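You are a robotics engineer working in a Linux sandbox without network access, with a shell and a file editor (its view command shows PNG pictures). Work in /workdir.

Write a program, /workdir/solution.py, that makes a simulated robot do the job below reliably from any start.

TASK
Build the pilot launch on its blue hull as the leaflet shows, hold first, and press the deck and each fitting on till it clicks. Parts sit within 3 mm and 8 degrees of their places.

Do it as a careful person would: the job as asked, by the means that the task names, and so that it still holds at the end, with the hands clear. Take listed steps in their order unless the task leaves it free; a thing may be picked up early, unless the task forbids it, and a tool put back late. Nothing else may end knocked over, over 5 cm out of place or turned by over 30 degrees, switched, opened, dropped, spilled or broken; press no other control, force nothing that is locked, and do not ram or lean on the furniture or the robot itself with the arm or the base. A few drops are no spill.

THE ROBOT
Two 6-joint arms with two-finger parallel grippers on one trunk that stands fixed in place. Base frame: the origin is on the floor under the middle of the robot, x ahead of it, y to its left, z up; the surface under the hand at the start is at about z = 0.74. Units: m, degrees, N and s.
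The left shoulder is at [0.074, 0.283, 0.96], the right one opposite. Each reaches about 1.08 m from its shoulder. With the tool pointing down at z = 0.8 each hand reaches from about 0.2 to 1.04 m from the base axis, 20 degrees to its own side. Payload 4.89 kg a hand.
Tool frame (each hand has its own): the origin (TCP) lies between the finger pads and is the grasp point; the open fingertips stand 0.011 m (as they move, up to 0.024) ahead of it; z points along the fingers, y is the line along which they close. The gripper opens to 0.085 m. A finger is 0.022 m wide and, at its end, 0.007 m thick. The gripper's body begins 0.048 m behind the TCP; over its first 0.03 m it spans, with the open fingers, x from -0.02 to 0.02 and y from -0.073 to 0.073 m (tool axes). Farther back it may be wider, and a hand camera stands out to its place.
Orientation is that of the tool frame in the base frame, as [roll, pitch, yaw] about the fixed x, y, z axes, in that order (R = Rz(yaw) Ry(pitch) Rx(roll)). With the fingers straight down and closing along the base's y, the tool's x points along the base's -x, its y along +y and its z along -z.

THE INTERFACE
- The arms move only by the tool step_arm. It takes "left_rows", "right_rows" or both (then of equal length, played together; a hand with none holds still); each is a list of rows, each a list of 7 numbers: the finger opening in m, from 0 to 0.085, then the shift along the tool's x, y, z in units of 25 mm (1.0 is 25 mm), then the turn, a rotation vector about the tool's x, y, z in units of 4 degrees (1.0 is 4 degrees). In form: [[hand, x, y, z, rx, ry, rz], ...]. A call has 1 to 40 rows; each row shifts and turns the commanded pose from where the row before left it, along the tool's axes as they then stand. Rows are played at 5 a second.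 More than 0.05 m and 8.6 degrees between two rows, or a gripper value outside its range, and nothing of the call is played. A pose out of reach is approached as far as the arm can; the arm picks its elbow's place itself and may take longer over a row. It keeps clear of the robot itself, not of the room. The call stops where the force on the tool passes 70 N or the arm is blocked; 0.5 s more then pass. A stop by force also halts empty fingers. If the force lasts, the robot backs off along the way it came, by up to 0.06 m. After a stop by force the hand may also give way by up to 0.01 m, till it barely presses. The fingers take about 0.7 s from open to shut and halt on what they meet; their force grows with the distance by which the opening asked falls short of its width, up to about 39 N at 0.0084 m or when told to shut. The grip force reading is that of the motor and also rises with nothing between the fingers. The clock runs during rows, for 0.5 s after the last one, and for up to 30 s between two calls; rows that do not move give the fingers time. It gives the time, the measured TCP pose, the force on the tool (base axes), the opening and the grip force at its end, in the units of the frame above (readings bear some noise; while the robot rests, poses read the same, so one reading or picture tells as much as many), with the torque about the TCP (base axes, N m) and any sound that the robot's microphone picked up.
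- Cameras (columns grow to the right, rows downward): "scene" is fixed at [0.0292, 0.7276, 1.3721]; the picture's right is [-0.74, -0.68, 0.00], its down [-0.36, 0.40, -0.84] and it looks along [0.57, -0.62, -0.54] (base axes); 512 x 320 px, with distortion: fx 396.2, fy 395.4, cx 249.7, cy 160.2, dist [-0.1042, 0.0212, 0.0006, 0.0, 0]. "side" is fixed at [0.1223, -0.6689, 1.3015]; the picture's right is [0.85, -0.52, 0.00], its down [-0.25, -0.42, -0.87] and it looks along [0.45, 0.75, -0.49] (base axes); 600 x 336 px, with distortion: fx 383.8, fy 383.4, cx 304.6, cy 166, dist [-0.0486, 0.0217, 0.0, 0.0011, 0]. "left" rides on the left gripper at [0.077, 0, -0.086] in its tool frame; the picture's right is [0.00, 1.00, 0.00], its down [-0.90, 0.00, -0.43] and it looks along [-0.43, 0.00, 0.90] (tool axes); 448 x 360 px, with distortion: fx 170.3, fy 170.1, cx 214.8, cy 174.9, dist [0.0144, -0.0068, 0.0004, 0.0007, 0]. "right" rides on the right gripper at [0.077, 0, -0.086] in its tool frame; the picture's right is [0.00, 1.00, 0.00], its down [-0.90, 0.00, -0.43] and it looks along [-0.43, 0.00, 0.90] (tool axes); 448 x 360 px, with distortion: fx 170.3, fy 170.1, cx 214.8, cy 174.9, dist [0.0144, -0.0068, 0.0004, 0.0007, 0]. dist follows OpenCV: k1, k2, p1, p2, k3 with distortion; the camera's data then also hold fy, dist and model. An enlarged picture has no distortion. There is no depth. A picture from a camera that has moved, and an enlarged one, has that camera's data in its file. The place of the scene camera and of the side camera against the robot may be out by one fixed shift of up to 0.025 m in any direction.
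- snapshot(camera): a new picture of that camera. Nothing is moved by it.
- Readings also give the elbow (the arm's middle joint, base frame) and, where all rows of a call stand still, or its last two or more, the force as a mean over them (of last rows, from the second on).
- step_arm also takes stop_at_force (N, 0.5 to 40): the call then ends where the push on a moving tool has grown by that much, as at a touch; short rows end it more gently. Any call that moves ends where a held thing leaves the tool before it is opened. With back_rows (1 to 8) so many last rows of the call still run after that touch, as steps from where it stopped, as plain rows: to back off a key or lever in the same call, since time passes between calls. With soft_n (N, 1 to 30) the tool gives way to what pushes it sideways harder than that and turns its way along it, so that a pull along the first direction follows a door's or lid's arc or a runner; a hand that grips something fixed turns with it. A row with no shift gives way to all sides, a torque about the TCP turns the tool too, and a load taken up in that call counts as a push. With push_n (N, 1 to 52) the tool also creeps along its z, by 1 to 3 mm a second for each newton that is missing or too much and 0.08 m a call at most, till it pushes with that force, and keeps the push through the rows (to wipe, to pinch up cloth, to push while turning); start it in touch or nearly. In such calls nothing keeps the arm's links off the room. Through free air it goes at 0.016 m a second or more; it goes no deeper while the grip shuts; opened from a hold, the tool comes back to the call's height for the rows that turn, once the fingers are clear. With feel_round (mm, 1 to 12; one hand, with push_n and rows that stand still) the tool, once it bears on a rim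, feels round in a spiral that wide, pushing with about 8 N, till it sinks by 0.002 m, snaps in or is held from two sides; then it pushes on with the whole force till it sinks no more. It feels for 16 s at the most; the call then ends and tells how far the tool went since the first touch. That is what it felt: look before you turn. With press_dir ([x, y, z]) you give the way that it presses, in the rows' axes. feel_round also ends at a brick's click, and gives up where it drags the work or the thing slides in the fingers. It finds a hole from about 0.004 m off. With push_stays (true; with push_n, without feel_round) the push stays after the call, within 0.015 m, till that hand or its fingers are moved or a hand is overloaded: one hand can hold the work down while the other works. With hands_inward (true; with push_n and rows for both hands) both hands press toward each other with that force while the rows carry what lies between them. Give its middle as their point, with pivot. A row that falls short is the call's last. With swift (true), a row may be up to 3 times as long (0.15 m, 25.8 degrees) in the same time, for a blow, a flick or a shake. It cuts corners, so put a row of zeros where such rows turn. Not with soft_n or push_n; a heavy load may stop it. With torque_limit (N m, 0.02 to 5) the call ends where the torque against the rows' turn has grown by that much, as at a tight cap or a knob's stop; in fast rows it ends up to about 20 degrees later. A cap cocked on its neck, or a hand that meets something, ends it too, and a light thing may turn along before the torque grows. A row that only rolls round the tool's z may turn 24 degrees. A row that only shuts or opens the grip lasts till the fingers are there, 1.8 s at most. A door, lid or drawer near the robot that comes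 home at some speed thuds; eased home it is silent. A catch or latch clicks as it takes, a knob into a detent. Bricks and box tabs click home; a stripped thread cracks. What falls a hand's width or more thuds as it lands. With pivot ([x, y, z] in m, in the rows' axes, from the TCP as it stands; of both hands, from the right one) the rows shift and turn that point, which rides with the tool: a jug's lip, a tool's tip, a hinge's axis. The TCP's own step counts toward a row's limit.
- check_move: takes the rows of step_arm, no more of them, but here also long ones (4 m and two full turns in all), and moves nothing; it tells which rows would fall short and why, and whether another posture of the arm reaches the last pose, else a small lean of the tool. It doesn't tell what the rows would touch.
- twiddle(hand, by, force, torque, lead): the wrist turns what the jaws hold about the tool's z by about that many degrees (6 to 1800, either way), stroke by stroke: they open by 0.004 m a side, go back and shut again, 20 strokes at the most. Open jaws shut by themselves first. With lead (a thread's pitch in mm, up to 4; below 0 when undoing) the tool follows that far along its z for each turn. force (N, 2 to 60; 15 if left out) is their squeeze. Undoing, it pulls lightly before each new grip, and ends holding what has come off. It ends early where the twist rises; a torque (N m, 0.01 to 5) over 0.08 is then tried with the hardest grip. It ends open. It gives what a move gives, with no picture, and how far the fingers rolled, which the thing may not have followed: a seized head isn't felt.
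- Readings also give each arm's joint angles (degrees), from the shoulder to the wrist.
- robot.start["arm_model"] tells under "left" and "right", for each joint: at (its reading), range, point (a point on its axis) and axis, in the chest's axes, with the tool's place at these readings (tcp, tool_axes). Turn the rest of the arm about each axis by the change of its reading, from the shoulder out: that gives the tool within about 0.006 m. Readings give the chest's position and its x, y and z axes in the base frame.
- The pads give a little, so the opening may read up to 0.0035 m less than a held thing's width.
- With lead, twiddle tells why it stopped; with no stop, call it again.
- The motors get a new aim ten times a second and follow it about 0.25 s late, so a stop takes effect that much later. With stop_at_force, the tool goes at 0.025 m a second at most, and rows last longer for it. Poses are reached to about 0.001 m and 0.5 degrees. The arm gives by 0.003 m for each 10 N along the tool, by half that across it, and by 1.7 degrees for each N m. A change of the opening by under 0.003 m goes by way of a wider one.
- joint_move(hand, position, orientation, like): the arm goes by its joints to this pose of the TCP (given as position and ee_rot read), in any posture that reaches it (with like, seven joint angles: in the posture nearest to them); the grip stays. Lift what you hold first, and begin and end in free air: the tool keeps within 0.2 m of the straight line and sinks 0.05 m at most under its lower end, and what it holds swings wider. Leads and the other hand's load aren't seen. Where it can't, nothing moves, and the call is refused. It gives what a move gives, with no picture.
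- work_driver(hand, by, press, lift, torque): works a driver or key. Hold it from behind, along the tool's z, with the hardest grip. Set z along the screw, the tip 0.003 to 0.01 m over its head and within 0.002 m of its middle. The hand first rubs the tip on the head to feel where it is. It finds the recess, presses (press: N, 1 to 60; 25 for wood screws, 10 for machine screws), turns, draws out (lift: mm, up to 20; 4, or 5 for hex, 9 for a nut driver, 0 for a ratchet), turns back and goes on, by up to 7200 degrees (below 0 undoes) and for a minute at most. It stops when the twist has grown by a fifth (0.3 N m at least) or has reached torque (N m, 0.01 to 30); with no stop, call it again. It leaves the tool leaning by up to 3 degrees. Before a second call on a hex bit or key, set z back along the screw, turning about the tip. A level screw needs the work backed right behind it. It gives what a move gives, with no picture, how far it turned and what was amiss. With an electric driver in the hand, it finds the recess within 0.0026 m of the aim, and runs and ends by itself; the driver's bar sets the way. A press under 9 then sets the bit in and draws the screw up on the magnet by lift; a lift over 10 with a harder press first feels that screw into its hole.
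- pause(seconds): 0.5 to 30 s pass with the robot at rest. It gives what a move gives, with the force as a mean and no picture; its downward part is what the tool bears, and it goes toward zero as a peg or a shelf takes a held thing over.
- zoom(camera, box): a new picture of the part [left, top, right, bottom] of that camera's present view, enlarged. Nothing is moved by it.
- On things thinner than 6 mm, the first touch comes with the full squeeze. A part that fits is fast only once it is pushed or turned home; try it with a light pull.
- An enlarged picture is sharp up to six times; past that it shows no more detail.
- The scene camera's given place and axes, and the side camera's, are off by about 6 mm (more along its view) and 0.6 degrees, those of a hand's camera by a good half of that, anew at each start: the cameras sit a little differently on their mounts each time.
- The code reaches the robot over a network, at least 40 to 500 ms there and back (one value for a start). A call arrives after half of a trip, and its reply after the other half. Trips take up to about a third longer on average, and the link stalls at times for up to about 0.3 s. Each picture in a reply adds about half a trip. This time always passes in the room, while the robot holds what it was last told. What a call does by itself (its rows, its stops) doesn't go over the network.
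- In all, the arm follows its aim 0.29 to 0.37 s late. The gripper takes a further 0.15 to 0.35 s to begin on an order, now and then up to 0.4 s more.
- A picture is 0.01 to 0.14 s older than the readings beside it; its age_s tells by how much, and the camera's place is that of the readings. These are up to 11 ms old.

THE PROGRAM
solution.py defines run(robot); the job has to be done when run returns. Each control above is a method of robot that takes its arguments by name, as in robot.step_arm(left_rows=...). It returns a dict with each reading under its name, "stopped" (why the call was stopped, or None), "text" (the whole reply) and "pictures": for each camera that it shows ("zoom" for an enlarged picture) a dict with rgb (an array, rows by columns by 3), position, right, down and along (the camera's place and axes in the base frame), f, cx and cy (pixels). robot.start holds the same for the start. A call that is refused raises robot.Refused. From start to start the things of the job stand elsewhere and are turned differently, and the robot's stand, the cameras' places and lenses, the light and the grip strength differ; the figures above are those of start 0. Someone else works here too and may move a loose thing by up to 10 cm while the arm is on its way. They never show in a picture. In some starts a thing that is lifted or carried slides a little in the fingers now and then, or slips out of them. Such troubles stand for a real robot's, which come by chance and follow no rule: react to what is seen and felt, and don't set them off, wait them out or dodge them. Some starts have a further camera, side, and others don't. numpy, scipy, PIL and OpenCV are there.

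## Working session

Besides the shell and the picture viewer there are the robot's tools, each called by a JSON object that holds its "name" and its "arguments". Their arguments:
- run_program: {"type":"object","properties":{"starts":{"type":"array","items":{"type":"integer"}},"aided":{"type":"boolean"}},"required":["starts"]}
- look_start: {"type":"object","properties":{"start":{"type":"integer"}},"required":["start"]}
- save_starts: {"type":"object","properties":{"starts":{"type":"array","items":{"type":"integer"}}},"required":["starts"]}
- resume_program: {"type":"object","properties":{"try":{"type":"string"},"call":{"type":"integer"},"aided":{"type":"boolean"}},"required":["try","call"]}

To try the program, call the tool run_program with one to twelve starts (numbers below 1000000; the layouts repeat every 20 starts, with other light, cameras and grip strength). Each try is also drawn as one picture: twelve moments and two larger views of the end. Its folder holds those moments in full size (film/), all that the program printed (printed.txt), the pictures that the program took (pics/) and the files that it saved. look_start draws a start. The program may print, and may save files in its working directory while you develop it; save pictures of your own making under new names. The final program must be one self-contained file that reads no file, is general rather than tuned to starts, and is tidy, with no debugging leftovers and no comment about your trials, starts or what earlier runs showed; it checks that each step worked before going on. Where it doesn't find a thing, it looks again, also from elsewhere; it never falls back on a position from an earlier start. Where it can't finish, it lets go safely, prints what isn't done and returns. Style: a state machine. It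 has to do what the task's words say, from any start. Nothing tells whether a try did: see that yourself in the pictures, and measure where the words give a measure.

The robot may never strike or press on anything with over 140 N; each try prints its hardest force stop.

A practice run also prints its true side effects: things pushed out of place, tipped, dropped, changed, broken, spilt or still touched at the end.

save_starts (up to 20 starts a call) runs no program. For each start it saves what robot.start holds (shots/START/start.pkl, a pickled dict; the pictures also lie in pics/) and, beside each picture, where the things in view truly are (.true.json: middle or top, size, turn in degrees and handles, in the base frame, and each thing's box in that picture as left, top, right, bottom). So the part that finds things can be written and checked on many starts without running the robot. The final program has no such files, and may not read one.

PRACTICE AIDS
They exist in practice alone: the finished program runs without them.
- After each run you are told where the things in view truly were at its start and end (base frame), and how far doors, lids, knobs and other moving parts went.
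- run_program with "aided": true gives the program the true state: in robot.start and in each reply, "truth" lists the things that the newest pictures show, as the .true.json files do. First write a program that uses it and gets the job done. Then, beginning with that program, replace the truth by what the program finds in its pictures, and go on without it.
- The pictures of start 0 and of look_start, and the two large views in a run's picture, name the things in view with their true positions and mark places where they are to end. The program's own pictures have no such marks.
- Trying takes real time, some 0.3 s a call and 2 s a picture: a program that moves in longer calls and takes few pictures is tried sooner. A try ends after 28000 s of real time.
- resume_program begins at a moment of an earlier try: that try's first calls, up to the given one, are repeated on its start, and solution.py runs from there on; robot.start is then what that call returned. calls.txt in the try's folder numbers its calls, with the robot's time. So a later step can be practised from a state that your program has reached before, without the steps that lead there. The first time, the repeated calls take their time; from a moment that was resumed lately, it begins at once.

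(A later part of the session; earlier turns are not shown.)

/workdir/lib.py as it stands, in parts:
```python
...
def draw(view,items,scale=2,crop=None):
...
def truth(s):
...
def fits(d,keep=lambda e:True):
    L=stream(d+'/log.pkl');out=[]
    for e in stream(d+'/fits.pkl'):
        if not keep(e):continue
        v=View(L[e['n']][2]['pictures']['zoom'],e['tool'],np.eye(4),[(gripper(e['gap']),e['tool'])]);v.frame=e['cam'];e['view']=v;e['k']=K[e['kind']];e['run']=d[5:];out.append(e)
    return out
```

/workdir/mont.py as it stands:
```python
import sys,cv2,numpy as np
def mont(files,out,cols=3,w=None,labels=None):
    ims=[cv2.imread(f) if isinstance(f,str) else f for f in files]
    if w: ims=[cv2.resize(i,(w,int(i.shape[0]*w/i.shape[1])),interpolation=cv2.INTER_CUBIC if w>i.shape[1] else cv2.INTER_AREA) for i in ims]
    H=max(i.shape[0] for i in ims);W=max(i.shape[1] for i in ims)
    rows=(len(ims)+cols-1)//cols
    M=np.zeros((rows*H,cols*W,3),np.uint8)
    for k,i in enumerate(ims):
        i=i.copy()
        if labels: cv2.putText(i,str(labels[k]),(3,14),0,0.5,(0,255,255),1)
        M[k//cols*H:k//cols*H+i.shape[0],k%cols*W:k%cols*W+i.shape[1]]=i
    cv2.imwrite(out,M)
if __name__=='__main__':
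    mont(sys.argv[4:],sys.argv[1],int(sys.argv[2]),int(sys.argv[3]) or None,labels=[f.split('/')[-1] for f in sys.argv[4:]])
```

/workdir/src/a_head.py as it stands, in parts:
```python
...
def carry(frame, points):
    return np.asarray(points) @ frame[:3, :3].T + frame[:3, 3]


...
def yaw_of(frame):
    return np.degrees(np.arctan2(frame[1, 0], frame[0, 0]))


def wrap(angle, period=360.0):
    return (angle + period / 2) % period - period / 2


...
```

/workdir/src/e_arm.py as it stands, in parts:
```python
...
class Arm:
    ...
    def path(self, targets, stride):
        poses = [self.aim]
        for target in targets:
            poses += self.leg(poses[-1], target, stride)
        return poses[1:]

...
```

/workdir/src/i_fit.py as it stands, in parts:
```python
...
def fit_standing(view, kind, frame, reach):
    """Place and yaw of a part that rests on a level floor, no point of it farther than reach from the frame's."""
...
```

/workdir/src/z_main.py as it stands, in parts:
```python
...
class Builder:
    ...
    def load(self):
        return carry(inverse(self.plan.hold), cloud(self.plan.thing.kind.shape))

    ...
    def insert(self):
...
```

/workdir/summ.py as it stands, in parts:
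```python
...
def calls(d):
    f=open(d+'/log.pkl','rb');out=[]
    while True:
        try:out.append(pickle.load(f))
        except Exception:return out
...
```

View /workdir/start0/pics/000_scene.png

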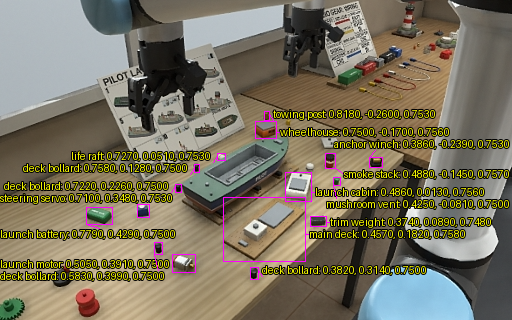

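```bash
cd /workdir && cat runs/014_start15/printed.txt runs/014_start20/printed.txt | cut -c1-900; grep -n "stopped" runs/012_start15/events.txt | head -5 | cut -c1-300; sed -n '/#3[67][0-9] /,/#40[0-9] /p' runs/012_start15/events.txt | cut -c1-220 | head -50
```

```text
deck 2.1:1 1.1:0=SNAP 1.1:2 1.1:5 1.1:5 1.1:7 1.1:9 1.1:12 1.1:14 1.1:14 1.1:17 UP 1.1:16 1.1:12 1.1:10 1.1:8 1.1:3 1.1:0 1.1:-2 2.3:-4 3.7:-5 DN 2.4:-5 2.3:-4 1.2:-3 1.0:1 1.0:4 1.0:7 1.0:11 UP 1.0:9 1.0:7 1.0:2 letgo 
life raft 4.2:-0 2.9:0 2.1:-0 1.2:1 1.2:1 -0.1:1=SNAP -0.2:3 -0.2:5 -0.2:7 -0.3:9=POP -0.3:12 -0.3:12 -0.3:14 -0.3:16 UP -0.3:16 -0.3:11 -0.3:7 -0.3:5 -0.3:2 1.1:0 1.9:-0 3.3:-1 DN 2.1:-0 1.4:0 0.2:1 0.0:4 -0.1:7 UP 0.0:3 0.2:1 letgo 
cabin 1.2:0 0.4:0=SNAP, SNAP 0.4:3 0.4:4 0.4:7 0.4:9 0.4:9 0.4:11 0.3:13=POP 0.3:15 UP 0.3:13 0.3:11 0.3:7 0.3:5 0.3:0 1.4:-1 2.0:-1 2.9:-1 4.5:-1 DN 3.1:-1 2.4:-1 1.4:-0 1.0:2 0.5:4 0.5:7 UP 0.5:5 0.6:1 letgo 
wheelhouse 1.5:1 0.7:1=SNAP 0.6:2 0.6:5=POP, SNAP 0.6:5 0.5:7 0.5:9 0.4:11=POP 0.4:11 0.4:13 0.4:16 UP 0.4:13 0.4:11 0.5:7=SNAP 0.5:5 0.6:3 0.6:1 2.1:-1 4.0:-1 DN 2.1:1 1.6:1 0.5:3 0.5:4 0.4:7 0.4:9 UP 0.4:7 0.4:5 0.5:3 0.6:1 letgo 
roof 3.8:0 3.9:-0 2.7:-0 1.7:-0 1.3:1 0.9:2 0.2:2=SNAP 0.1:3 0.1:5 0.1:7 -0.0:9 -0.0:11 -0.0:11 -0.1:13=POP -0.0:15 UP -0.0:13 -0.0:11=POP, SNAP -0.0:7 0.1:5 -0.0:1 1.3:1 1.7:-1 3.0:-0 4.8:-0 DN 3.7:-0 2.4:-0 1.0:1 0.3:2 0.3:4 0.2:6 0.2:9 UP 0.2:7 0.3:5 0.3:3 1.3:-0 letgo 
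The pilot launch is built.
sim 480 s, cpu 10 s
deck 4.7:0 3.1:-0 1.9:-0 1.9:-1 1.2:0 1.0:2 0.1:3=SNAP 0.1:3 0.1:5 0.1:7 0.1:10 0.1:12 0.1:12 0.1:14 0.1:16 0.1:19 0.1:19 -0.0:22 -0.0:24 -0.0:26 -0.0:26 -0.0:29 UP -0.0:26 -0.0:23 -0.0:21 -0.0:19 -0.0:14 -0.0:12 -0.0:10 -0.0:6 0.1:3 0.1:0 0.5:-4 1.8:-5 2.7:-5 4.5:-5 DN 2.7:-5 1.9:-5 0.5:-4 -0.0:-2 -0.1:1 -0.1:5 -0.2:7 UP -0.1:5 -0.1:3 -0.1:0 letgo 
life raft 3.6:-0 2.9:-0 1.7:-0 1.1:0 0.6:1 -0.3:1=SNAP -0.3:2 -0.3:5 -0.4:7 -0.4:7 -0.4:10=POP -0.4:12 -0.4:14 -0.4:16 -0.4:16 -0.5:19 -0.5:21 -0.5:23 -0.5:25 -0.5:25 -0.5:27 UP -0.5:26 -0.5:23 -0.5:19 -0.5:16 -0.5:14 -0.5:12 -0.5:7 -0.5:5 -0.5:3 0.3:-0 1.0:-0 2.6:-1 3.7:-1 DN 2.5:-1 2.0:-1 0.9:-0 0.1:2 -0.9:4 -0.9:7 UP -0.9:5 -0.9:3 0.2:-0 letgo 
cabin 4.8:2 4.8:2 4.6:4 4.6:6 4.5:7 4.3:8 3.8:9 3.4:10 3.0:10 1.3:10=SNAP 1.2:8 1.1:10 1.1:13 1.1:15 1.1:15 1.0:17 0.9:18=POP 0.9:21 0.9:23 0.9:23 0.8:25 0.8:28 UP 0.8:25 0.8:22 0.8:19 0.9:17 0.9:15 0.9:11 0.9:8 0.9:6 0.9:3 0.7:0 1.4:-1 2.9:-1 4.1:-1 DN 2.8:-1 1.7:0 1.0:1 0.7:2 0.6:7 UP 0.6:5 0.8:1 letgo 
wheelhouse 3.8:-0 2.8:-0 2.8:-0 1.2:0 0.8:1 -0.2:0=SNAP, POP -0.2:2=SNAP -0.3:4 -0.3:5 -0.3:7 -0.4:9 -0.4:11=POP -0.5:13 -0.4:13 -0.4:14 -0.4:17=SNAP -0.4:18=POP -0.4:19 -0.4:21 -0.4:23 -0.4:23 -0.4:25 UP -0.4:23=SNAP -0.4:21=POP -0.4:19 -0.4:15 -0.4:13 -0.4:11 -0.4:8 -0.3:5=SNAP -0.2:3 -0.2:1 1.1:-0 2.1:-1 4.2:-1 DN 2.3:0 1.6:0 -0.2:2 -0.2:2 -0.3:7 -0.3:9 UP -0.3:7 -0.3:5 -0.1:1 letgo 
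roof 1.2:0 0.4:1=SNAP 0.3:2 0.2:4=POP, SNAP 0.2:5 0.2:7 0.2:9 0.2:8 -0.1:10=POP, POP -0.1:13 -0.1:14 -0.1:15 -0.1:16 -0.2:18 -0.2:20 -0.1:22=SNAP -0.2:22=POP -0.3:24 -0.3:27 UP -0.3:24 -0.3:22 -0.3:19 -0.1:17=SNAP -0.2:14=POP -0.1:11=SNAP -0.1:9 0.0:7 -0.1:5 0.0:1 1.3:0 1.9:-1 4.1:-0 DN 2.8:-0 1.1:0 0.5:2 0.0:4 0.0:6 -0.1:9 UP 0.0:7 0.0:5 0.0:1 letgo 
The pilot launch is built.
sim 584 s, cpu 10 s
47:     #98 l 16 {'stop_at_force': 3} [610.8 -32.1 814.5] F [-0.2 0.5 0.6] gap 34.3 left joints allow a turn about the tool's z of: [110.0, -240.0] stopped in row 6 (left hand): the force on the tool changed by as much as was asked; the commanded pose now li
48:     #99 l 8 {'push_n': 8, 'feel_round': 3} [608.8 -34.2 809.0] F [-0.1 -0.6 6.5] gap 34.3 left joints allow a turn about the tool's z of: [110.0, -240.0] the left tool went since the first touch: [-0.0019, -0.002, -0.0057] stopped in row 8 (left hand): it sank and bears again, or is held from tw
79:     #123 l 16 {'stop_at_force': 3} [610.4 13.7 812.1] F [-1.8 0.1 0.5] gap 30.2 left joints allow a turn about the tool's z of: [110.0, -240.0] stopped in row 9 (left hand): the force on the tool changed by as much as was asked; the commanded pose now li
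80:     #124 l 8 {'push_n': 8, 'feel_round': 3} [611.4 13.1 807.8] F [-0.4 0.6 6.8] gap 30.2 left joints allow a turn about the tool's z of: [110.0, -240.0] the left tool went since the first touch: [0.0015, 0.0, -0.0035] stopped in row 8 (left hand): it sank and bears again, or is held from two sid
112:     #148 l 16 {'stop_at_force': 3} [609.8 72.8 812.0] F [-0.2 -0.7 1.1] gap 24.1 left joints allow a turn about the tool's z of: [100.0, -240.0] stopped in row 9 (left hand): the force on the tool changed by as much as was asked; the commanded pose now li
     #360 r 3 {} [609.4 171.5 846.8] F [-0.1 -0.1 -0.2] gap 19.4 right joints allow a turn about the tool's z of: [190.0, -150.0]
     #361 r 3 {} [610.3 171.4 847.8] F [0.2 0.3 -0.1] gap 19.4 right joints allow a turn about the tool's z of: [190.0, -150.0]
     #362 r 3 {} [609.4 171.6 846.6] F [-0.3 -0.2 -0.4] gap 19.4 right joints allow a turn about the tool's z of: [190.0, -150.0]
     #363 r 15 {'stop_at_force': 8} [609.6 171.1 836.1] F [-0.1 -4.1 7.0] gap 19.4 right joints allow a turn about the tool's z of: [190.0, -150.0] heard: snap
     #364 r 1 {} [609.6 171.1 836.1] F [1.9 -2.6 0.4] gap 19.4 right joints allow a turn about the tool's z of: [190.0, -150.0]
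     #365 r 2 {} [609.2 172.0 836.1] F [0.2 -1.1 0.3] gap 26.7 right joints allow a turn about the tool's z of: [190.0, -150.0]
     #366 r 6 {} [609.6 171.4 880.9] F [-0.2 -0.3 0.0] gap 26.7 right joints allow a turn about the tool's z of: [190.0, -150.0]
573s #366 inspect 
     #367 r 8 {} [630.6 206.9 917.3] F [0.2 0.1 0.1] gap 26.6 right joints allow a turn about the tool's z of: [190.0, -150.0]
     fit_standing towing post d [-0.00 -0.40 -0.00] [-0.0 -0.0 -0.0] met 0.90
575s #368 choose 
575s #368 approach life raft left at [0.477 -0.084 0.753] like 0.76 cost 1.7 lean 0 grip 0/0 final True
     #369 r 28 {} [458.8 -620.3 1074.3] F [-0.2 -0.5 0.1] gap 26.6 right joints allow a turn about the tool's z of: [220.0, -130.0]
     #370 l 25 {} [476.1 -83.7 845.1] F [0.2 -0.1 -0.2] gap 41.8 left joints allow a turn about the tool's z of: [150.0, -190.0]
     fit_standing life raft d [1.09 -0.40 0.00] [-0.0 0.0 3.0] met 0.93
     pinpoint like 0.56 moved 1.0 mm 3 deg
588s #371 grasp 
     #372 l 5 {} [476.8 -83.8 799.4] F [0.1 0.0 -0.4] gap 41.8 left joints allow a turn about the tool's z of: [160.0, -190.0]
     #373 l 3 {} [478.0 -83.1 800.8] F [-0.1 0.1 0.5] gap 41.8 left joints allow a turn about the tool's z of: [160.0, -190.0]
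     #374 l 3 {} [478.0 -83.2 800.7] F [-0.1 -0.1 -0.1] gap 41.8 left joints allow a turn about the tool's z of: [160.0, -190.0]
     #375 l 8 {'stop_at_force': 5} [476.7 -83.6 769.9] F [-0.3 -0.4 -0.3] gap 41.8 left joints allow a turn about the tool's z of: [160.0, -190.0]
     #376 l 3 {} [478.2 -84.2 769.9] F [-0.1 -0.1 -0.1] gap 41.8 left joints allow a turn about the tool's z of: [160.0, -190.0]
     #377 l 3 {} [477.7 -83.1 769.9] F [0.0 0.0 -0.3] gap 41.8 left joints allow a turn about the tool's z of: [160.0, -190.0]
     #378 l 3 {} [477.7 -83.2 770.9] F [0.0 0.0 -0.1] gap 41.8 left joints allow a turn about the tool's z of: [160.0, -190.0]
     #379 l 3 {} [477.8 -84.3 769.8] F [0.2 0.1 0.1] gap 41.8 left joints allow a turn about the tool's z of: [160.0, -190.0]
     fit_standing life raft d [-0.32 -0.05 0.00] [-0.0 -0.0 -0.1] met 0.92
     #381 l 2 {} [477.7 -84.3 769.8] F [-0.1 0.0 0.1] gap 31.7 left joints allow a turn about the tool's z of: [160.0, -190.0]
602s #381 carry_over 
     #382 l 18 {} [608.4 130.2 880.6] F [0.3 -0.3 -0.2] gap 31.7 left joints allow a turn about the tool's z of: [100.0, -250.0]
     fit_held life raft d [0.08 0.00 -0.25] [-0.1 1.0 -0.0] met 0.85
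606s #383 insert goal [609.9 128.5 850.5]
     #384 l 3 {} [609.6 127.4 881.0] F [0.2 -0.0 -0.4] gap 31.7 left joints allow a turn about the tool's z of: [100.0, -250.0]
     #385 l 3 {} [611.0 129.0 880.8] F [-0.1 0.1 -0.1] gap 31.7 left joints allow a turn about the tool's z of: [100.0, -250.0]
     #386 l 3 {} [610.2 128.4 880.6] F [0.1 0.1 -0.4] gap 31.7 left joints allow a turn about the tool's z of: [100.0, -250.0]
     #387 l 6 {'stop_at_force': 5} [609.3 128.0 861.2] F [0.0 0.4 0.8] gap 31.7 left joints allow a turn about the tool's z of: [100.0, -250.0]
     #388 l 3 {} [610.3 129.4 860.2] F [-0.0 -0.2 -0.1] gap 31.7 left joints allow a turn about the tool's z of: [100.0, -250.0]
     #389 l 3 {} [609.8 127.9 860.1] F [0.1 -0.3 -0.1] gap 31.7 left joints allow a turn about the tool's z of: [100.0, -250.0]
     #390 l 3 {} [610.6 128.4 860.9] F [-0.1 0.1 -0.2] gap 31.7 left joints allow a turn about the tool's z of: [100.0, -250.0]
     #391 l 3 {} [609.6 127.8 861.1] F [-0.1 -0.0 -0.1] gap 31.7 left joints allow a turn about the tool's z of: [100.0, -250.0]
     #392 l 16 {'stop_at_force': 8} [609.6 128.2 849.9] F [0.2 -0.3 1.5] gap 31.7 left joints allow a turn about the tool's z of: [100.0, -250.0] heard: snap, pop stopped in row 16 (left hand): the force on the tool chan
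     #393 l 1 {} [609.7 128.2 849.9] F [0.5 0.1 0.4] gap 31.7 left joints allow a turn about the tool's z of: [100.0, -250.0]
     #394 l 2 {} [609.7 128.2 849.9] F [-0.0 0.2 0.1] gap 38.8 left joints allow a turn about the tool's z of: [100.0, -250.0]
     #395 l 6 {} [610.3 128.5 895.0] F [0.4 0.2 0.2] gap 38.8 left joints allow a turn about the tool's z of: [100.0, -250.0]
625s #395 inspect 
     #396 l 8 {} [610.7 87.2 925.8] F [0.0 0.0 0.0] gap 38.8 left joints allow a turn about the tool's z of: [100.0, -240.0]
     fit_standing life raft d [0.11 -0.20 0.00] [-0.0 -0.0 -0.4] met 0.94
628s #397 choose 
628s #397 approach cabin right at [0.506 -0.237 0.756] like 0.90 cost 1.8 lean 0 grip 0/0 final True
     #398 l 21 {} [459.1 619.6 1079.0] F [0.0 0.3 0.1] gap 38.8 left joints allow a turn about the tool's z of: [130.0, -220.0]
     #399 r 18 {} [502.5 -234.3 842.1] F [0.4 0.1 -0.1] gap 64.5 right joints allow a turn about the tool's z of: [170.0, -180.0]
```

```bash
cd /workdir && cat > t2.py <<'EOF'
from lib import *
RUNS=sys.argv[1:] or ['runs/012_start0','runs/012_start15','runs/014_start15','runs/014_start20']
for d in RUNS:
    s=int(d.split('start')[1]);T=truth(s);print(d)
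    E=fits(d,lambda e:e['state'] in('approach','grasp'));E=[e for i,e in enumerate(E) if i==0 or e['n']!=E[i-1]['n']]
    line=''
    for e in E:
        k,v=e['k'],e['view'];m=fit_standing(v,k,e['out'][0],.006)
        c=[F for kk,F in T if kk is k and np.linalg.norm(F[:2,3]-m.frame[:2,3])<.02]
        if not c:continue
        dd=(carry(m.frame,k.shape.middle)-carry(c[0],k.shape.middle))@v.tool[:3,:3]*1e3
        if e['state']=='approach':print(line);line='%-12s %s'%(k.name,e['hand'][0])
        line+='  %s x%+.2f y%+.2f'%(e['state'][0],dd[0],dd[1])+(' yaw%+.1f'%wrap(yaw_of(m.frame)-yaw_of(c[0]),180) if k.period else '')
    print(line)
EOF
python3 t2.py; python3 -c "
import json;print(json.load(open('shots/15/pics/000_left.true.json'))['things'][:3])"
```

```text
runs/012_start0

trim weight  l  a x-0.50 y+0.38 yaw-0.3  g x-0.48 y+0.51 yaw-0.0
battery      l  a x+0.68 y+0.78 yaw-2.1  g x-0.10 y+1.08 yaw+0.3
motor        l  a x+0.10 y+0.19 yaw+0.1  g x+0.27 y-0.20 yaw+0.3
servo        l  a x-0.18 y-0.44 yaw+0.1  g x-0.27 y-0.42 yaw+0.2
deck         l  a x+0.48 y+0.34 yaw-0.4  g x+0.25 y+0.35 yaw-0.4
bollard      l  a x-0.43 y-0.02  g x-0.66 y+0.26
bollard      l  a x+0.16 y-0.39  g x-0.21 y-0.36
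bollard      l  a x+0.11 y+0.01  g x-0.21 y+0.44
bollard      l  a x-0.27 y+0.34  g x-0.38 y+0.49
winch        r  a x+0.00 y-0.76 yaw+0.2  g x-0.16 y-0.80 yaw+0.1
towing post  r  a x-0.18 y+0.31  g x-0.29 y+0.04
life raft    l  a x-0.28 y+0.64 yaw+0.2  g x-0.49 y+0.46 yaw+0.0
cabin        l  a x-0.57 y-0.26 yaw-0.5  g x-0.26 y-0.59 yaw-0.6
smoke stack  r  a x+0.35 y-0.36  g x+0.18 y-0.06
vent         r  a x+0.11 y-0.08  g x-0.09 y-0.56
wheelhouse   r  a x+0.15 y+0.52 yaw-0.4  g x+0.28 y+0.43 yaw-0.4
runs/012_start15

trim weight  l  a x-0.36 y+0.50 yaw+0.3  g x-0.35 y+0.47 yaw+0.4
battery      l  a x+0.20 y+0.24 yaw+0.2  g x-0.01 y-0.26 yaw-0.2
motor        l  a x-0.56 y+0.08 yaw-0.1  g x-0.37 y-0.04 yaw-0.3
servo        l  a x-0.14 y-0.15 yaw-0.3  g x-3.64 y+4.44 yaw+5.2
servo        l  a x+14.70 y+0.63 yaw-19.0
deck         l  a x+0.31 y+0.12 yaw+0.1  g x+0.11 y+0.38 yaw-0.0
bollard      l  a x-0.02 y+0.49  g x-0.15 y+0.49
bollard      l  a x-0.65 y+0.46  g x-0.75 y+0.37
bollard      l  a x-0.46 y+0.02  g x-0.69 y-0.11
bollard      l  a x-0.04 y+0.16  g x-0.01 y+0.09
winch        r  a x-0.02 y+0.31 yaw-0.3  g x-0.11 y+0.29 yaw+0.1
towing post  r  a x-0.32 y-0.42  g x-0.61 y-0.30
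life raft    l  a x-0.13 y-0.71 yaw+0.4  g x-0.42 y-0.77 yaw+0.5
cabin        r  a x+0.43 y+0.24 yaw-0.4  g x+0.19 y+0.25 yaw-0.4
smoke stack  r  a x-0.51 y-0.01  g x-0.47 y-0.06
vent         r  a x-0.63 y-0.09  g x-0.56 y+0.01
wheelhouse   r  a x-0.01 y+0.03 yaw+0.3  g x-0.31 y+0.22 yaw+0.3
runs/014_start15

deck         l  a x-0.03 y+0.37 yaw+0.1  g x+0.20 y+0.83 yaw+0.0
life raft    l  a x+0.15 y-0.63 yaw+0.6  g x+0.14 y-0.46 yaw+0.6
cabin        r  a x+0.87 y+0.28 yaw-0.3  g x+0.63 y+0.24 yaw-0.3
wheelhouse   r  a x+0.38 y+0.43 yaw+0.4  g x+0.39 y+0.49 yaw+0.4
runs/014_start20

deck         l  a x+0.81 y+0.22 yaw-0.5  g x+0.74 y+0.09 yaw-0.3
life raft    l  a x-0.59 y+0.32 yaw+0.1  g x-0.05 y+0.60 yaw-0.0
cabin        l  a x+0.19 y-0.43 yaw-0.5  g x-0.35 y-0.35 yaw-0.5
wheelhouse   r  a x+0.34 y+0.25 yaw-0.3  g x+0.33 y+0.23 yaw-0.3
[{'name': 'steering servo', 'centre': [0.569, 0.431, 0.753], 'size': [0.026, 0.014, 0.027], 'yaw': 59.0, 'tilt': 0, 'foot_top_z': [0.74, 0.767], 'box': [255, 137, 268, 148]}, {'name': 'launch motor', 'centre': [0.45, 0.25, 0.75], 'size': [0.045, 0.024, 0.02], 'yaw': -14.0, 'tilt': 0, 'foot_top_z': [0.74, 0.76], 'box': [178, 77, 192, 101]}, {'name': 'launch battery', 'centre': [0.41, 0.412, 0.75], 'size': [0.056, 0.03, 0.02], 'yaw': 34.0, 'tilt': 0, 'foot_top_z': [0.74, 0.76], 'box': [248, 49, 273, 84]}]
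```

```bash
cd /workdir && cat > t3.py <<'EOF'
from lib import *
RUNS=sys.argv[1:] or ['runs/012_start0','runs/012_start15','runs/014_start15','runs/014_start20']
S={}
for d in RUNS:
    for e in fits(d,lambda e:e['state']=='inspect'):
        k,v=e['k'],e['view'];m=fit_standing(v,k,e['frame'],.004)
        dd=(m.frame[:3,3]-e['frame'][:3,3])*1e3
        S.setdefault(k.name,[]).append('%s bow%+.1f port%+.1f %+.1f° %.2f|'%(e['hand'][0],-dd[1],dd[0],wrap(yaw_of(m.frame)-yaw_of(e['frame'])),m.met))
for k,o in S.items():print('%-12s'%k,*o)
EOF
python3 t3.py; grep -A3 "insert" runs/012_start15/events.txt | head -0; python3 - <<'EOF'
import sys;sys.path.insert(0,'/workdir')
from summ import calls
L=calls('/workdir/runs/012_start15')
for n in (98,99,124):print(L[n][2]['text'],'\n')
print(L[392][2].keys())
EOF
```

```text
trim weight  l bow-1.3 port-1.3 -0.1° 0.91| l bow-1.9 port-2.7 -0.3° 0.73|
battery      l bow-2.3 port-1.4 -0.2° 0.81| l bow-0.1 port+1.1 +1.3° 0.75|
motor        l bow+4.0 port+0.2 -0.3° 0.74| l bow+1.7 port+0.2 +0.4° 0.74|
servo        l bow-0.4 port-0.6 +0.0° 0.98| l bow+2.0 port+0.7 +0.8° 0.96|
deck         l bow-0.4 port+0.0 -0.3° 0.69| l bow+1.1 port+0.4 -0.1° 0.75| l bow+0.8 port-0.3 -0.0° 0.74| l bow+0.6 port-0.0 -0.4° 0.66|
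bollard      l bow-0.5 port-0.2 +0.0° 0.70| l bow-0.7 port-0.2 +0.0° 0.66| l bow-0.3 port-0.2 +0.0° 0.74| l bow-0.1 port-0.2 +0.0° 0.64| l bow+0.0 port+0.7 +0.0° 0.77| l bow+0.5 port+0.3 +0.0° 0.80| l bow+0.1 port-0.1 +0.0° 0.76| l bow-0.0 port+0.1 +0.0° 0.72|
winch        r bow-1.1 port-0.4 +0.3° 0.66| r bow+0.2 port-0.3 -0.1° 0.72|
towing post  r bow-0.5 port-0.8 +0.0° 0.99| r bow+0.2 port+0.3 +0.0° 0.98|
life raft    l bow-0.0 port-0.2 +0.2° 0.99| l bow-0.1 port-0.2 +0.4° 0.99| l bow-0.0 port-0.4 -0.1° 0.99| l bow-0.0 port+0.5 -0.1° 0.99|
cabin        l bow+0.1 port-0.4 -0.3° 0.90| r bow+0.2 port-0.4 -0.2° 0.95| r bow+0.1 port-0.5 +0.0° 0.93| l bow-1.0 port-0.5 +0.1° 0.94|
smoke stack  r bow-0.1 port-0.7 +0.0° 0.94| r bow-0.1 port-0.7 +0.0° 0.94|
vent         r bow-0.2 port-0.2 +0.0° 0.91| r bow+0.1 port+0.1 +0.0° 0.93|
wheelhouse   r bow-0.4 port-0.5 -0.4° 0.80| r bow+0.3 port-0.5 +0.2° 0.83| r bow+0.9 port+0.1 +0.1° 0.88| r bow+0.1 port-0.5 +0.1° 0.75|
roof         r bow-0.3 port-0.1 -0.2° 0.76| r bow+0.0 port+0.1 -0.3° 0.71| r bow+0.1 port+0.3 -0.3° 0.74| r bow+0.1 port+0.0 +0.1° 0.75|
radar dome   r bow-0.9 port+0.6 +0.0° 0.94| r bow-1.0 port-0.0 +0.0° 0.92|
mast         r bow-0.7 port+0.0 +0.0° 0.89| r bow-0.7 port+0.1 +0.0° 0.92|
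time_s: 107.3
left_position: [0.6108, -0.0321, 0.8145]
left_ee_rot: [179.6, 9.9, 89.7]
left_contact_force: [-0.2, 0.5, 0.6]
left_moment: [0.04, 0.02, 0.0]
left_finger_gap: 0.0343
left_grasp_force: 40.4
left_joint angles: [25.5, 39.0, 0.0, 89.8, 133.4, 81.2, -64.4]
left_elbow: [0.2987, 0.298, 1.2877]
right_position: [0.4592, -0.6205, 1.0792]
right_ee_rot: [179.8, 0.1, 179.8]
right_contact_force: [0.1, 0.1, 0.6]
right_moment: [0.0, 0.02, -0.02]
right_finger_gap: 0.0854
right_grasp_force: 0.1
right_joint angles: [-44.2, -8.3, 0.0, 107.0, 98.6, 89.8, -44.1]
right_elbow: [0.0237, -0.371, 1.3797]
left joints allow a turn about the tool's z of: [110.0, -240.0]
chest position: [-0.0001, -0.0002, 0.9599]
chest axes: [[1.0, 0.0, 0.0], [0.0, 1.0, 0.0], [0.0, 0.0, 1.0]]
stopped in row 6 (left hand): the force on the tool changed by as much as was asked; the commanded pose now lies on the row's line, as far along as the tool got 

time_s: 116.0
left_position: [0.6088, -0.0342, 0.809]
left_ee_rot: [-179.5, 11.6, 90.0]
left_contact_force: [-0.6, -0.4, 0.6]
left_mean force: [-0.06, -0.55, 6.51]
left_moment: [0.02, -0.08, -0.08]
left_finger_gap: 0.0343
left_grasp_force: 40.6
left_joint angles: [25.1, 39.4, 0.0, 90.3, 134.2, 79.3, -64.5]
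left_elbow: [0.2997, 0.2968, 1.2865]
right_position: [0.4592, -0.6205, 1.0793]
right_ee_rot: [179.8, 0.1, 179.8]
right_contact_force: [-0.4, -0.5, 0.7]
right_mean force: [-0.09, -0.01, -0.12]
right_moment: [0.0, 0.02, -0.02]
right_finger_gap: 0.0854
right_grasp_force: 0.0
right_joint angles: [-44.2, -8.3, 0.0, 107.0, 98.6, 89.8, -44.1]
right_elbow: [0.0237, -0.371, 1.3797]
left joints allow a turn about the tool's z of: [110.0, -240.0]
the left tool went since the first touch: [-0.0019, -0.002, -0.0057]
chest position: [-0.0001, -0.0002, 0.9599]
chest axes: [[1.0, 0.0, 0.0001], [0.0, 1.0, 0.0], [-0.0001, 0.0, 1.0]]
stopped in row 8 (left hand): it sank and bears again, or is held from two sides; the commanded pose is now the measured one 

time_s: 165.3
left_position: [0.6114, 0.0131, 0.8078]
left_ee_rot: [-179.4, 0.0, 89.7]
left_contact_force: [-0.7, -0.3, 1.0]
left_mean force: [-0.37, 0.55, 6.76]
left_moment: [0.02, -0.03, 0.02]
left_finger_gap: 0.0302
left_grasp_force: 40.7
left_joint angles: [25.1, 38.6, 0.0, 89.4, 127.5, 89.7, -65.2]
left_elbow: [0.2958, 0.3013, 1.2904]
right_position: [0.4593, -0.6206, 1.0792]
right_ee_rot: [179.8, 0.1, 179.8]
right_contact_force: [0.0, 0.2, -0.2]
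right_mean force: [0.03, 0.2, 0.04]
right_moment: [0.0, -0.02, 0.02]
right_finger_gap: 0.0854
right_grasp_force: 0.0
right_joint angles: [-44.2, -8.3, 0.0, 107.0, 98.6, 89.8, -44.1]
right_elbow: [0.0237, -0.371, 1.3797]
left joints allow a turn about the tool's z of: [110.0, -240.0]
the left tool went since the first touch: [0.0015, 0.0, -0.0035]
chest position: [-0.0001, -0.0002, 0.9599]
chest axes: [[1.0, 0.0, 0.0], [0.0, 1.0, 0.0001], [0.0, -0.0001, 1.0]]
stopped in row 8 (left hand): it sank and bears again, or is held from two sides; the commanded pose is now the measured one 

dict_keys(['stopped', 'text', 'time_s', 'left_position', 'left_ee_rot', 'left_contact_force', 'left_moment', 'left_finger_gap', 'left_grasp_force', 'left_joint angles', 'left_elbow', 'right_position', 'right_ee_rot', 'right_contact_force', 'right_moment', 'right_finger_gap', 'right_grasp_force', 'right_joint angles', 'right_elbow', "left joints allow a turn about the tool's z of", 'chest position', 'chest axes', 'heard', 'stopped in row 16 (left hand)'])
```

```bash
cd /workdir && cat > t4.py <<'EOF'
from lib import *
ims=[]
for d in ['runs/012_start0','runs/012_start15']:
    for e in fits(d,lambda e:e['state']=='inspect' and e['kind'] in('trim weight','battery','motor','servo')):
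        k,v=e['k'],e['view'];m=fit_standing(v,k,e['frame'],.004)
        ims.append(draw(v,[(k.shape,m.frame)],1))
mont(ims,'pics/m.png',4,448)
EOF
python3 t4.py
```

```text
(no output)
```

View /workdir/pics/m.png

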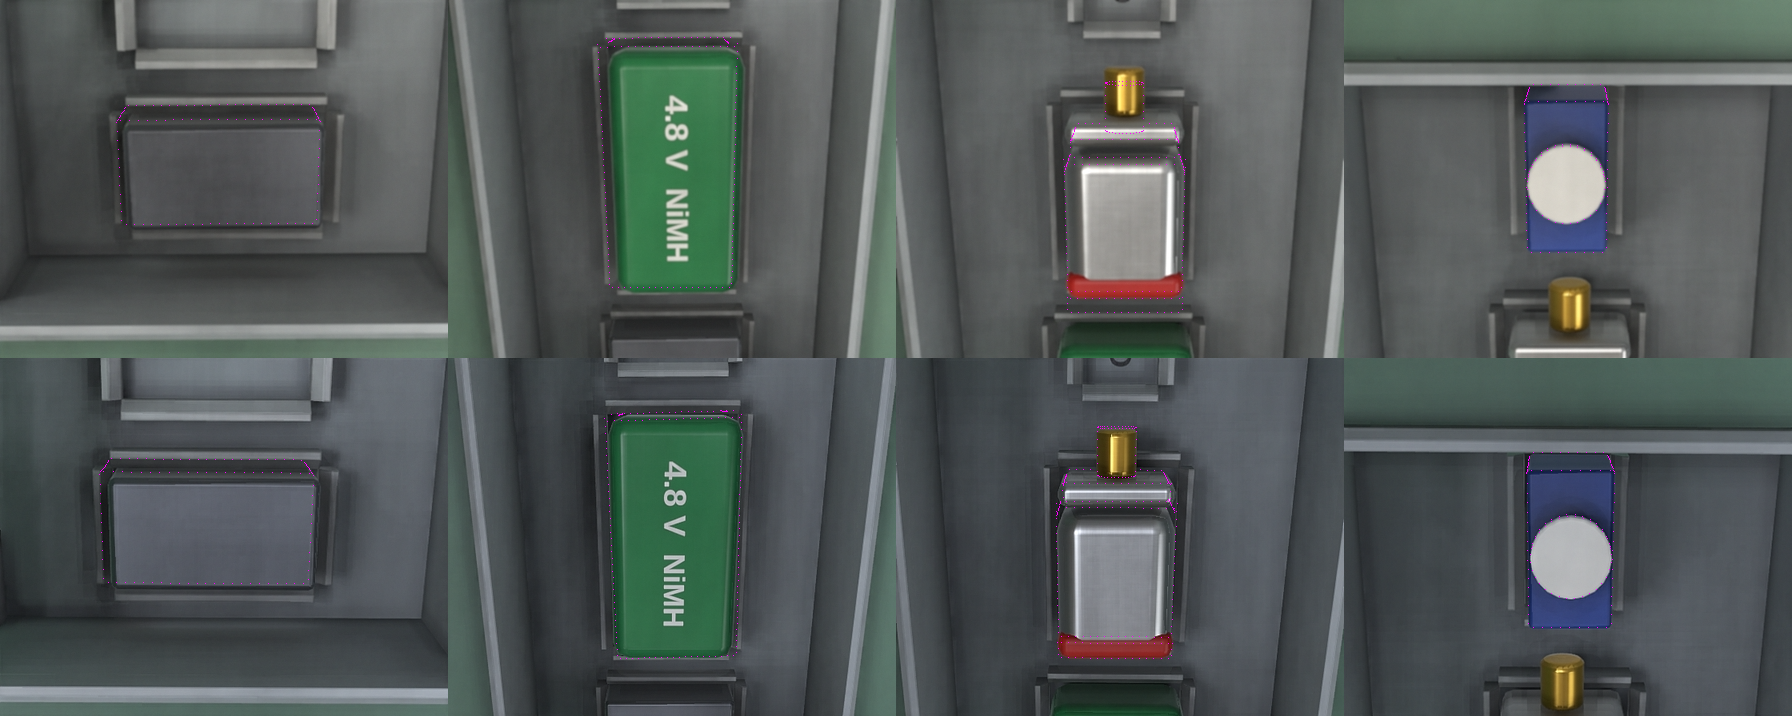

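```bash
cd /workdir && for r in runs/00[3-9]_start0; do echo $r $(ls $r | tr '\n' ' ') $(ls $r/pics | wc -l); done; ls pics | head -80; cat ortho.py rect.py; cat dev/collect.py
```

```text
runs/003_start0 calls.txt film film.png leaf.pkl leaf.png leafz.pkl leafz.png leafz2.pkl leafz2.png leafz3.pkl leafz3.png pics printed.txt solution.py 16
runs/004_start0 L00.pkl L00.png L01.pkl L01.png L02.pkl L02.png L03.pkl L03.png L04.pkl L04.png L05.pkl L05.png L06.pkl L06.png L07.pkl L07.png L08.pkl L08.png L09.pkl L09.png L10.pkl L10.png L11.pkl L11.png L12.pkl L12.png L13.pkl L13.png L14.pkl L14.png L15.pkl L15.png L16.pkl L16.png L17.pkl L17.png L18.pkl L18.png L19.pkl L19.png L20.pkl L20.png L21.pkl L21.png L22.pkl L22.png L23.pkl L23.png L24.pkl L24.png calls.txt film film.png hull0.pkl hull0.png hull1.pkl hull1.png hull2.pkl hull2.png hullz0.pkl hullz0.png hullz1.pkl hullz1.png hullz2.pkl hullz2.png leaf.pkl leaf.png pics printed.txt solution.py 72
runs/005_start0 battery_0.pkl battery_0.png battery_1.pkl battery_1.png battery_2.pkl battery_2.png battery_3.pkl battery_3.png bollard_0.pkl bollard_0.png bollard_1.pkl bollard_1.png bollard_2.pkl bollard_2.png bollard_3.pkl bollard_3.png cabin_0.pkl cabin_0.png cabin_1.pkl cabin_1.png cabin_2.pkl cabin_2.png cabin_3.pkl cabin_3.png calls.txt deckA_0.pkl deckA_0.png deckA_1.pkl deckA_1.png deckA_2.pkl deckA_2.png deckA_3.pkl deckA_3.png deckB_0.pkl deckB_0.png deckB_1.pkl deckB_1.png deckB_2.pkl deckB_2.png deckB_3.pkl deckB_3.png dome_0.pkl dome_0.png dome_1.pkl dome_1.png dome_2.pkl dome_2.png dome_3.pkl dome_3.png film film.png mast_0.pkl mast_0.png mast_1.pkl mast_1.png mast_2.pkl mast_2.png mast_3.pkl mast_3.png motor_0.pkl motor_0.png motor_1.pkl motor_1.png motor_2.pkl motor_2.png motor_3.pkl motor_3.png pics post_0.pkl post_0.png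 post_1.pkl post_1.png post_2.pkl post_2.png post_3.pkl post_3.png printed.txt raft_0.pkl raft_0.png raft_1.pkl raft_1.png raft_2.pkl raft_2.png raft_3.pkl raft_3.png roof_0.pkl roof_0.png roof_1.pkl roof_1.png roof_2.pkl roof_2.png roof_3.pkl roof_3.png servo_0.pkl servo_0.png servo_1.pkl servo_1.png servo_2.pkl servo_2.png servo_3.pkl servo_3.png solution.py stack_0.pkl stack_0.png stack_1.pkl stack_1.png stack_2.pkl stack_2.png stack_3.pkl stack_3.png vent_0.pkl vent_0.png vent_1.pkl vent_1.png vent_2.pkl vent_2.png vent_3.pkl vent_3.png weight_0.pkl weight_0.png weight_1.pkl weight_1.png weight_2.pkl weight_2.png weight_3.pkl weight_3.png wheelhouse_0.pkl wheelhouse_0.png wheelhouse_1.pkl wheelhouse_1.png wheelhouse_2.pkl wheelhouse_2.png wheelhouse_3.pkl wheelhouse_3.png winch_0.pkl winch_0.png winch_1.pkl winch_1.png winch_2.pkl winch_2.png winch_3.pkl winch_3.png 144
runs/006_start0 F0.pkl F0.png F1.pkl F1.png F2.pkl F2.png F3.pkl F3.png G0.pkl G0.png G0.rd G1.pkl G1.png G1.rd G2.pkl G2.png G2.rd G3.pkl G3.png G3.rd H00.pkl H00.png H00.rd H01.pkl H01.png H01.rd H02.pkl H02.png H02.rd H03.pkl H03.png H03.rd H04.pkl H04.png H04.rd H05.pkl H05.png H05.rd H06.pkl H06.png H06.rd H07.pkl H07.png H07.rd H08.pkl H08.png H08.rd H09.pkl H09.png H09.rd H10.pkl H10.png H10.rd H11.pkl H11.png H11.rd H12.pkl H12.png H12.rd H13.pkl H13.png H13.rd H14.pkl H14.png H14.rd H15.pkl H15.png H15.rd H16.pkl H16.png H16.rd H17.pkl H17.png H17.rd H18.pkl H18.png H18.rd H19.pkl H19.png H19.rd H20.pkl H20.png H20.rd H21.pkl H21.png H21.rd calls.txt film film.png pics printed.txt solution.py 68
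runs/007_start0 Hl27.pkl Hl27.png Hl28.pkl Hl28.png Hl29.pkl Hl29.png Hl30.pkl Hl30.png Hl31.pkl Hl31.png Hl32.pkl Hl32.png Hl33.pkl Hl33.png Hl34.pkl Hl34.png Hl35.pkl Hl35.png Hl36.pkl Hl36.png Hl37.pkl Hl37.png Hl38.pkl Hl38.png Hl39.pkl Hl39.png Hl40.pkl Hl40.png Hl41.pkl Hl41.png Hl42.pkl Hl42.png Hl43.pkl Hl43.png Hl44.pkl Hl44.png Hl45.pkl Hl45.png Hl46.pkl Hl46.png Hl47.pkl Hl47.png Hl48.pkl Hl48.png Hl49.pkl Hl49.png Hl50.pkl Hl50.png Hl51.pkl Hl51.png Hl52.pkl Hl52.png Hl53.pkl Hl53.png Hl54.pkl Hl54.png Hr00.pkl Hr00.png Hr01.pkl Hr01.png Hr02.pkl Hr02.png Hr03.pkl Hr03.png Hr04.pkl Hr04.png Hr05.pkl Hr05.png Hr06.pkl Hr06.png Hr07.pkl Hr07.png Hr08.pkl Hr08.png Hr09.pkl Hr09.png Hr10.pkl Hr10.png Hr11.pkl Hr11.png Hr12.pkl Hr12.png Hr13.pkl Hr13.png Hr14.pkl Hr14.png Hr15.pkl Hr15.png Hr16.pkl Hr16.png Hr17.pkl Hr17.png Hr18.pkl Hr18.png Hr19.pkl Hr19.png Hr20.pkl Hr20.png Hr21.pkl Hr21.png Hr22.pkl Hr22.png Hr23.pkl Hr23.png Hr24.pkl Hr24.png Hr25.pkl Hr25.png Hr26.pkl Hr26.png calls.txt film film.png pics printed.txt solution.py 118
runs/008_start0 b1_a.pkl b1_a.png b1_a.rd b1_b.pkl b1_b.png b1_b.rd b1_c.pkl b1_c.png b1_c.rd b1_d.pkl b1_d.png b1_d.rd b1_e.pkl b1_e.png b1_e.rd b1_f.pkl b1_f.png b1_f.rd b2_a.pkl b2_a.png b2_a.rd b2_b.pkl b2_b.png b2_b.rd b2_c.pkl b2_c.png b2_c.rd b2_d.pkl b2_d.png b2_d.rd b2_e.pkl b2_e.png b2_e.rd b2_f.pkl b2_f.png b2_f.rd calls.txt deck_a.pkl deck_a.png deck_a.rd deck_b.pkl deck_b.png deck_b.rd deck_c.pkl deck_c.png deck_c.rd deck_d.pkl deck_d.png deck_d.rd deck_e.pkl deck_e.png deck_e.rd deck_f.pkl deck_f.png deck_f.rd film film.png pics printed.txt servo_a.pkl servo_a.png servo_a.rd servo_b.pkl servo_b.png servo_b.rd servo_c.pkl servo_c.png servo_c.rd servo_d.pkl servo_d.png servo_d.rd servo_e.pkl servo_e.png servo_e.rd servo_f.pkl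 servo_f.png servo_f.rd solution.py weight_a.pkl weight_a.png weight_a.rd weight_b.pkl weight_b.png weight_b.rd weight_c.pkl weight_c.png weight_c.rd weight_d.pkl weight_d.png weight_d.rd weight_e.pkl weight_e.png weight_e.rd weight_f.pkl weight_f.png weight_f.rd 68
runs/009_start0 calls.txt film film.png pics printed.txt s0_0.pkl s0_0.png s0_1.pkl s0_1.png s1_0.pkl s1_0.png s1_1.pkl s1_1.png s2_0.pkl s2_0.png s2_1.pkl s2_1.png s3_0.pkl s3_0.png s3_1.pkl s3_1.png solution.py 18
a.png
b.png
c.png
d.png
leaf.png
m.png
seat.png
import pickle,numpy as np,cv2
from rect import proj
def ortho(c,x0,x1,y0,y1,z,res=0.0004):
    X,Y=np.meshgrid(np.arange(x1,x0,-res),np.arange(y1,y0,-res),indexing='ij')
    P=np.stack([X,Y,np.full_like(X,z)],-1);u,v=proj(c,P)
    return cv2.remap(c['rgb'],u.astype(np.float32),v.astype(np.float32),cv2.INTER_CUBIC)[:,:,::-1]
import pickle,glob,numpy as np,cv2
def proj(c,P):
    d=P-c['position']
    z=d@c['along'];x=d@c['right']/z;y=d@c['down']/z
    if 'dist' in c:
        k1,k2,p1,p2,k3=c['dist'];r2=x*x+y*y;s=1+k1*r2+k2*r2*r2+k3*r2**3
        x,y=x*s+2*p1*x*y+p2*(r2+2*x*x),y*s+p1*(r2+2*y*y)+2*p2*x*y
    return c['cx']+c['f']*x,c['cy']+c.get('fy',c['f'])*y
def stitch(files,P):
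    out=np.zeros(P.shape[:2]+(3,),np.float32);W=np.zeros(P.shape[:2],np.float32)
    for f in files:
        c=pickle.load(open(f,'rb'));u,v=proj(c,P)
        h,w=c['rgb'].shape[:2]
        wt=np.clip(np.minimum(np.minimum(u,w-1-u),np.minimum(v,h-1-v)),0,None)**3
        im=cv2.remap(c['rgb'],u.astype(np.float32),v.astype(np.float32),cv2.INTER_CUBIC)
        out+=im*wt[...,None];W+=wt
    return (out/np.maximum(W,1e-6)[...,None]).astype(np.uint8)[:,:,::-1]


def run(robot):
    arms=[Arm(robot,h) for h in HANDS]
    hull=spot_hull([View(robot.start['pictures'][a.hand],a.hand,np.eye(4),[(gripper(a.gap),a.tool)]) for a in arms])
    c=hull[:3,3];print('hull',c)
    out=[]
    def keep(tag,a,v):
        out.append((tag,a.hand,dict(rgb=v.rgb,position=v.given[:3,3],right=v.given[:3,0],down=v.given[:3,1],along=v.given[:3,2],f=v.f,cx=v.centre[0],cy=v.centre[1]),a.tool,a.gap))
    def go(a,t):
        ok=a.move(t);e=inverse(t)@a.tool
        if not ok:print(a.hand,ok,t[:3,3].round(3),'slack %.3f'%a.slack(t),(e[:3,3]*1000).round(1),turn_of(e[:3,:3]).round(2),a.stopped)
    go(arms[1],arms[1].rest)
    for a in arms:
        s=a.side
        for off,yaw,lean in HULL_LOOKS:
            go(a,stance(a,c+np.array(off)*(1,s,1),yaw*s,lean))
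            for e in HULL_ENDS:keep('cal',a,a.look(carry(hull,e)))
        for dx,dy in((0.14,0.12),(-0.15,0.12),(-0.15,0.36),(0.14,0.36)):
            m=c+(dx,dy*s,0)
            go(a,stance(a,m+(0,-0.04*s,0.40),90*s))
            keep('wide',a,a.look(m+box_corners((-.19,-.16,0),(.19,.16,0))))
            for i in(-1,1):
                for j in(-1,1):keep('tile',a,a.look(m+(i*0.075,j*0.06,0)+box_corners((-.11,-.09,0),(.11,.09,0))))
        go(a,a.rest)
    import pickle
    pickle.dump((hull,out),open('data.pkl','wb'))
```

```bash
cd /workdir && python3 - <<'EOF'
import pickle,glob,numpy as np,cv2
from mont import mont
fs=sorted(glob.glob('runs/006_start0/H*.png'))
mont(fs,'pics/m.png',6,300,labels=[f[-7:-4] for f in fs])
EOF
```

```text
(no output)
```

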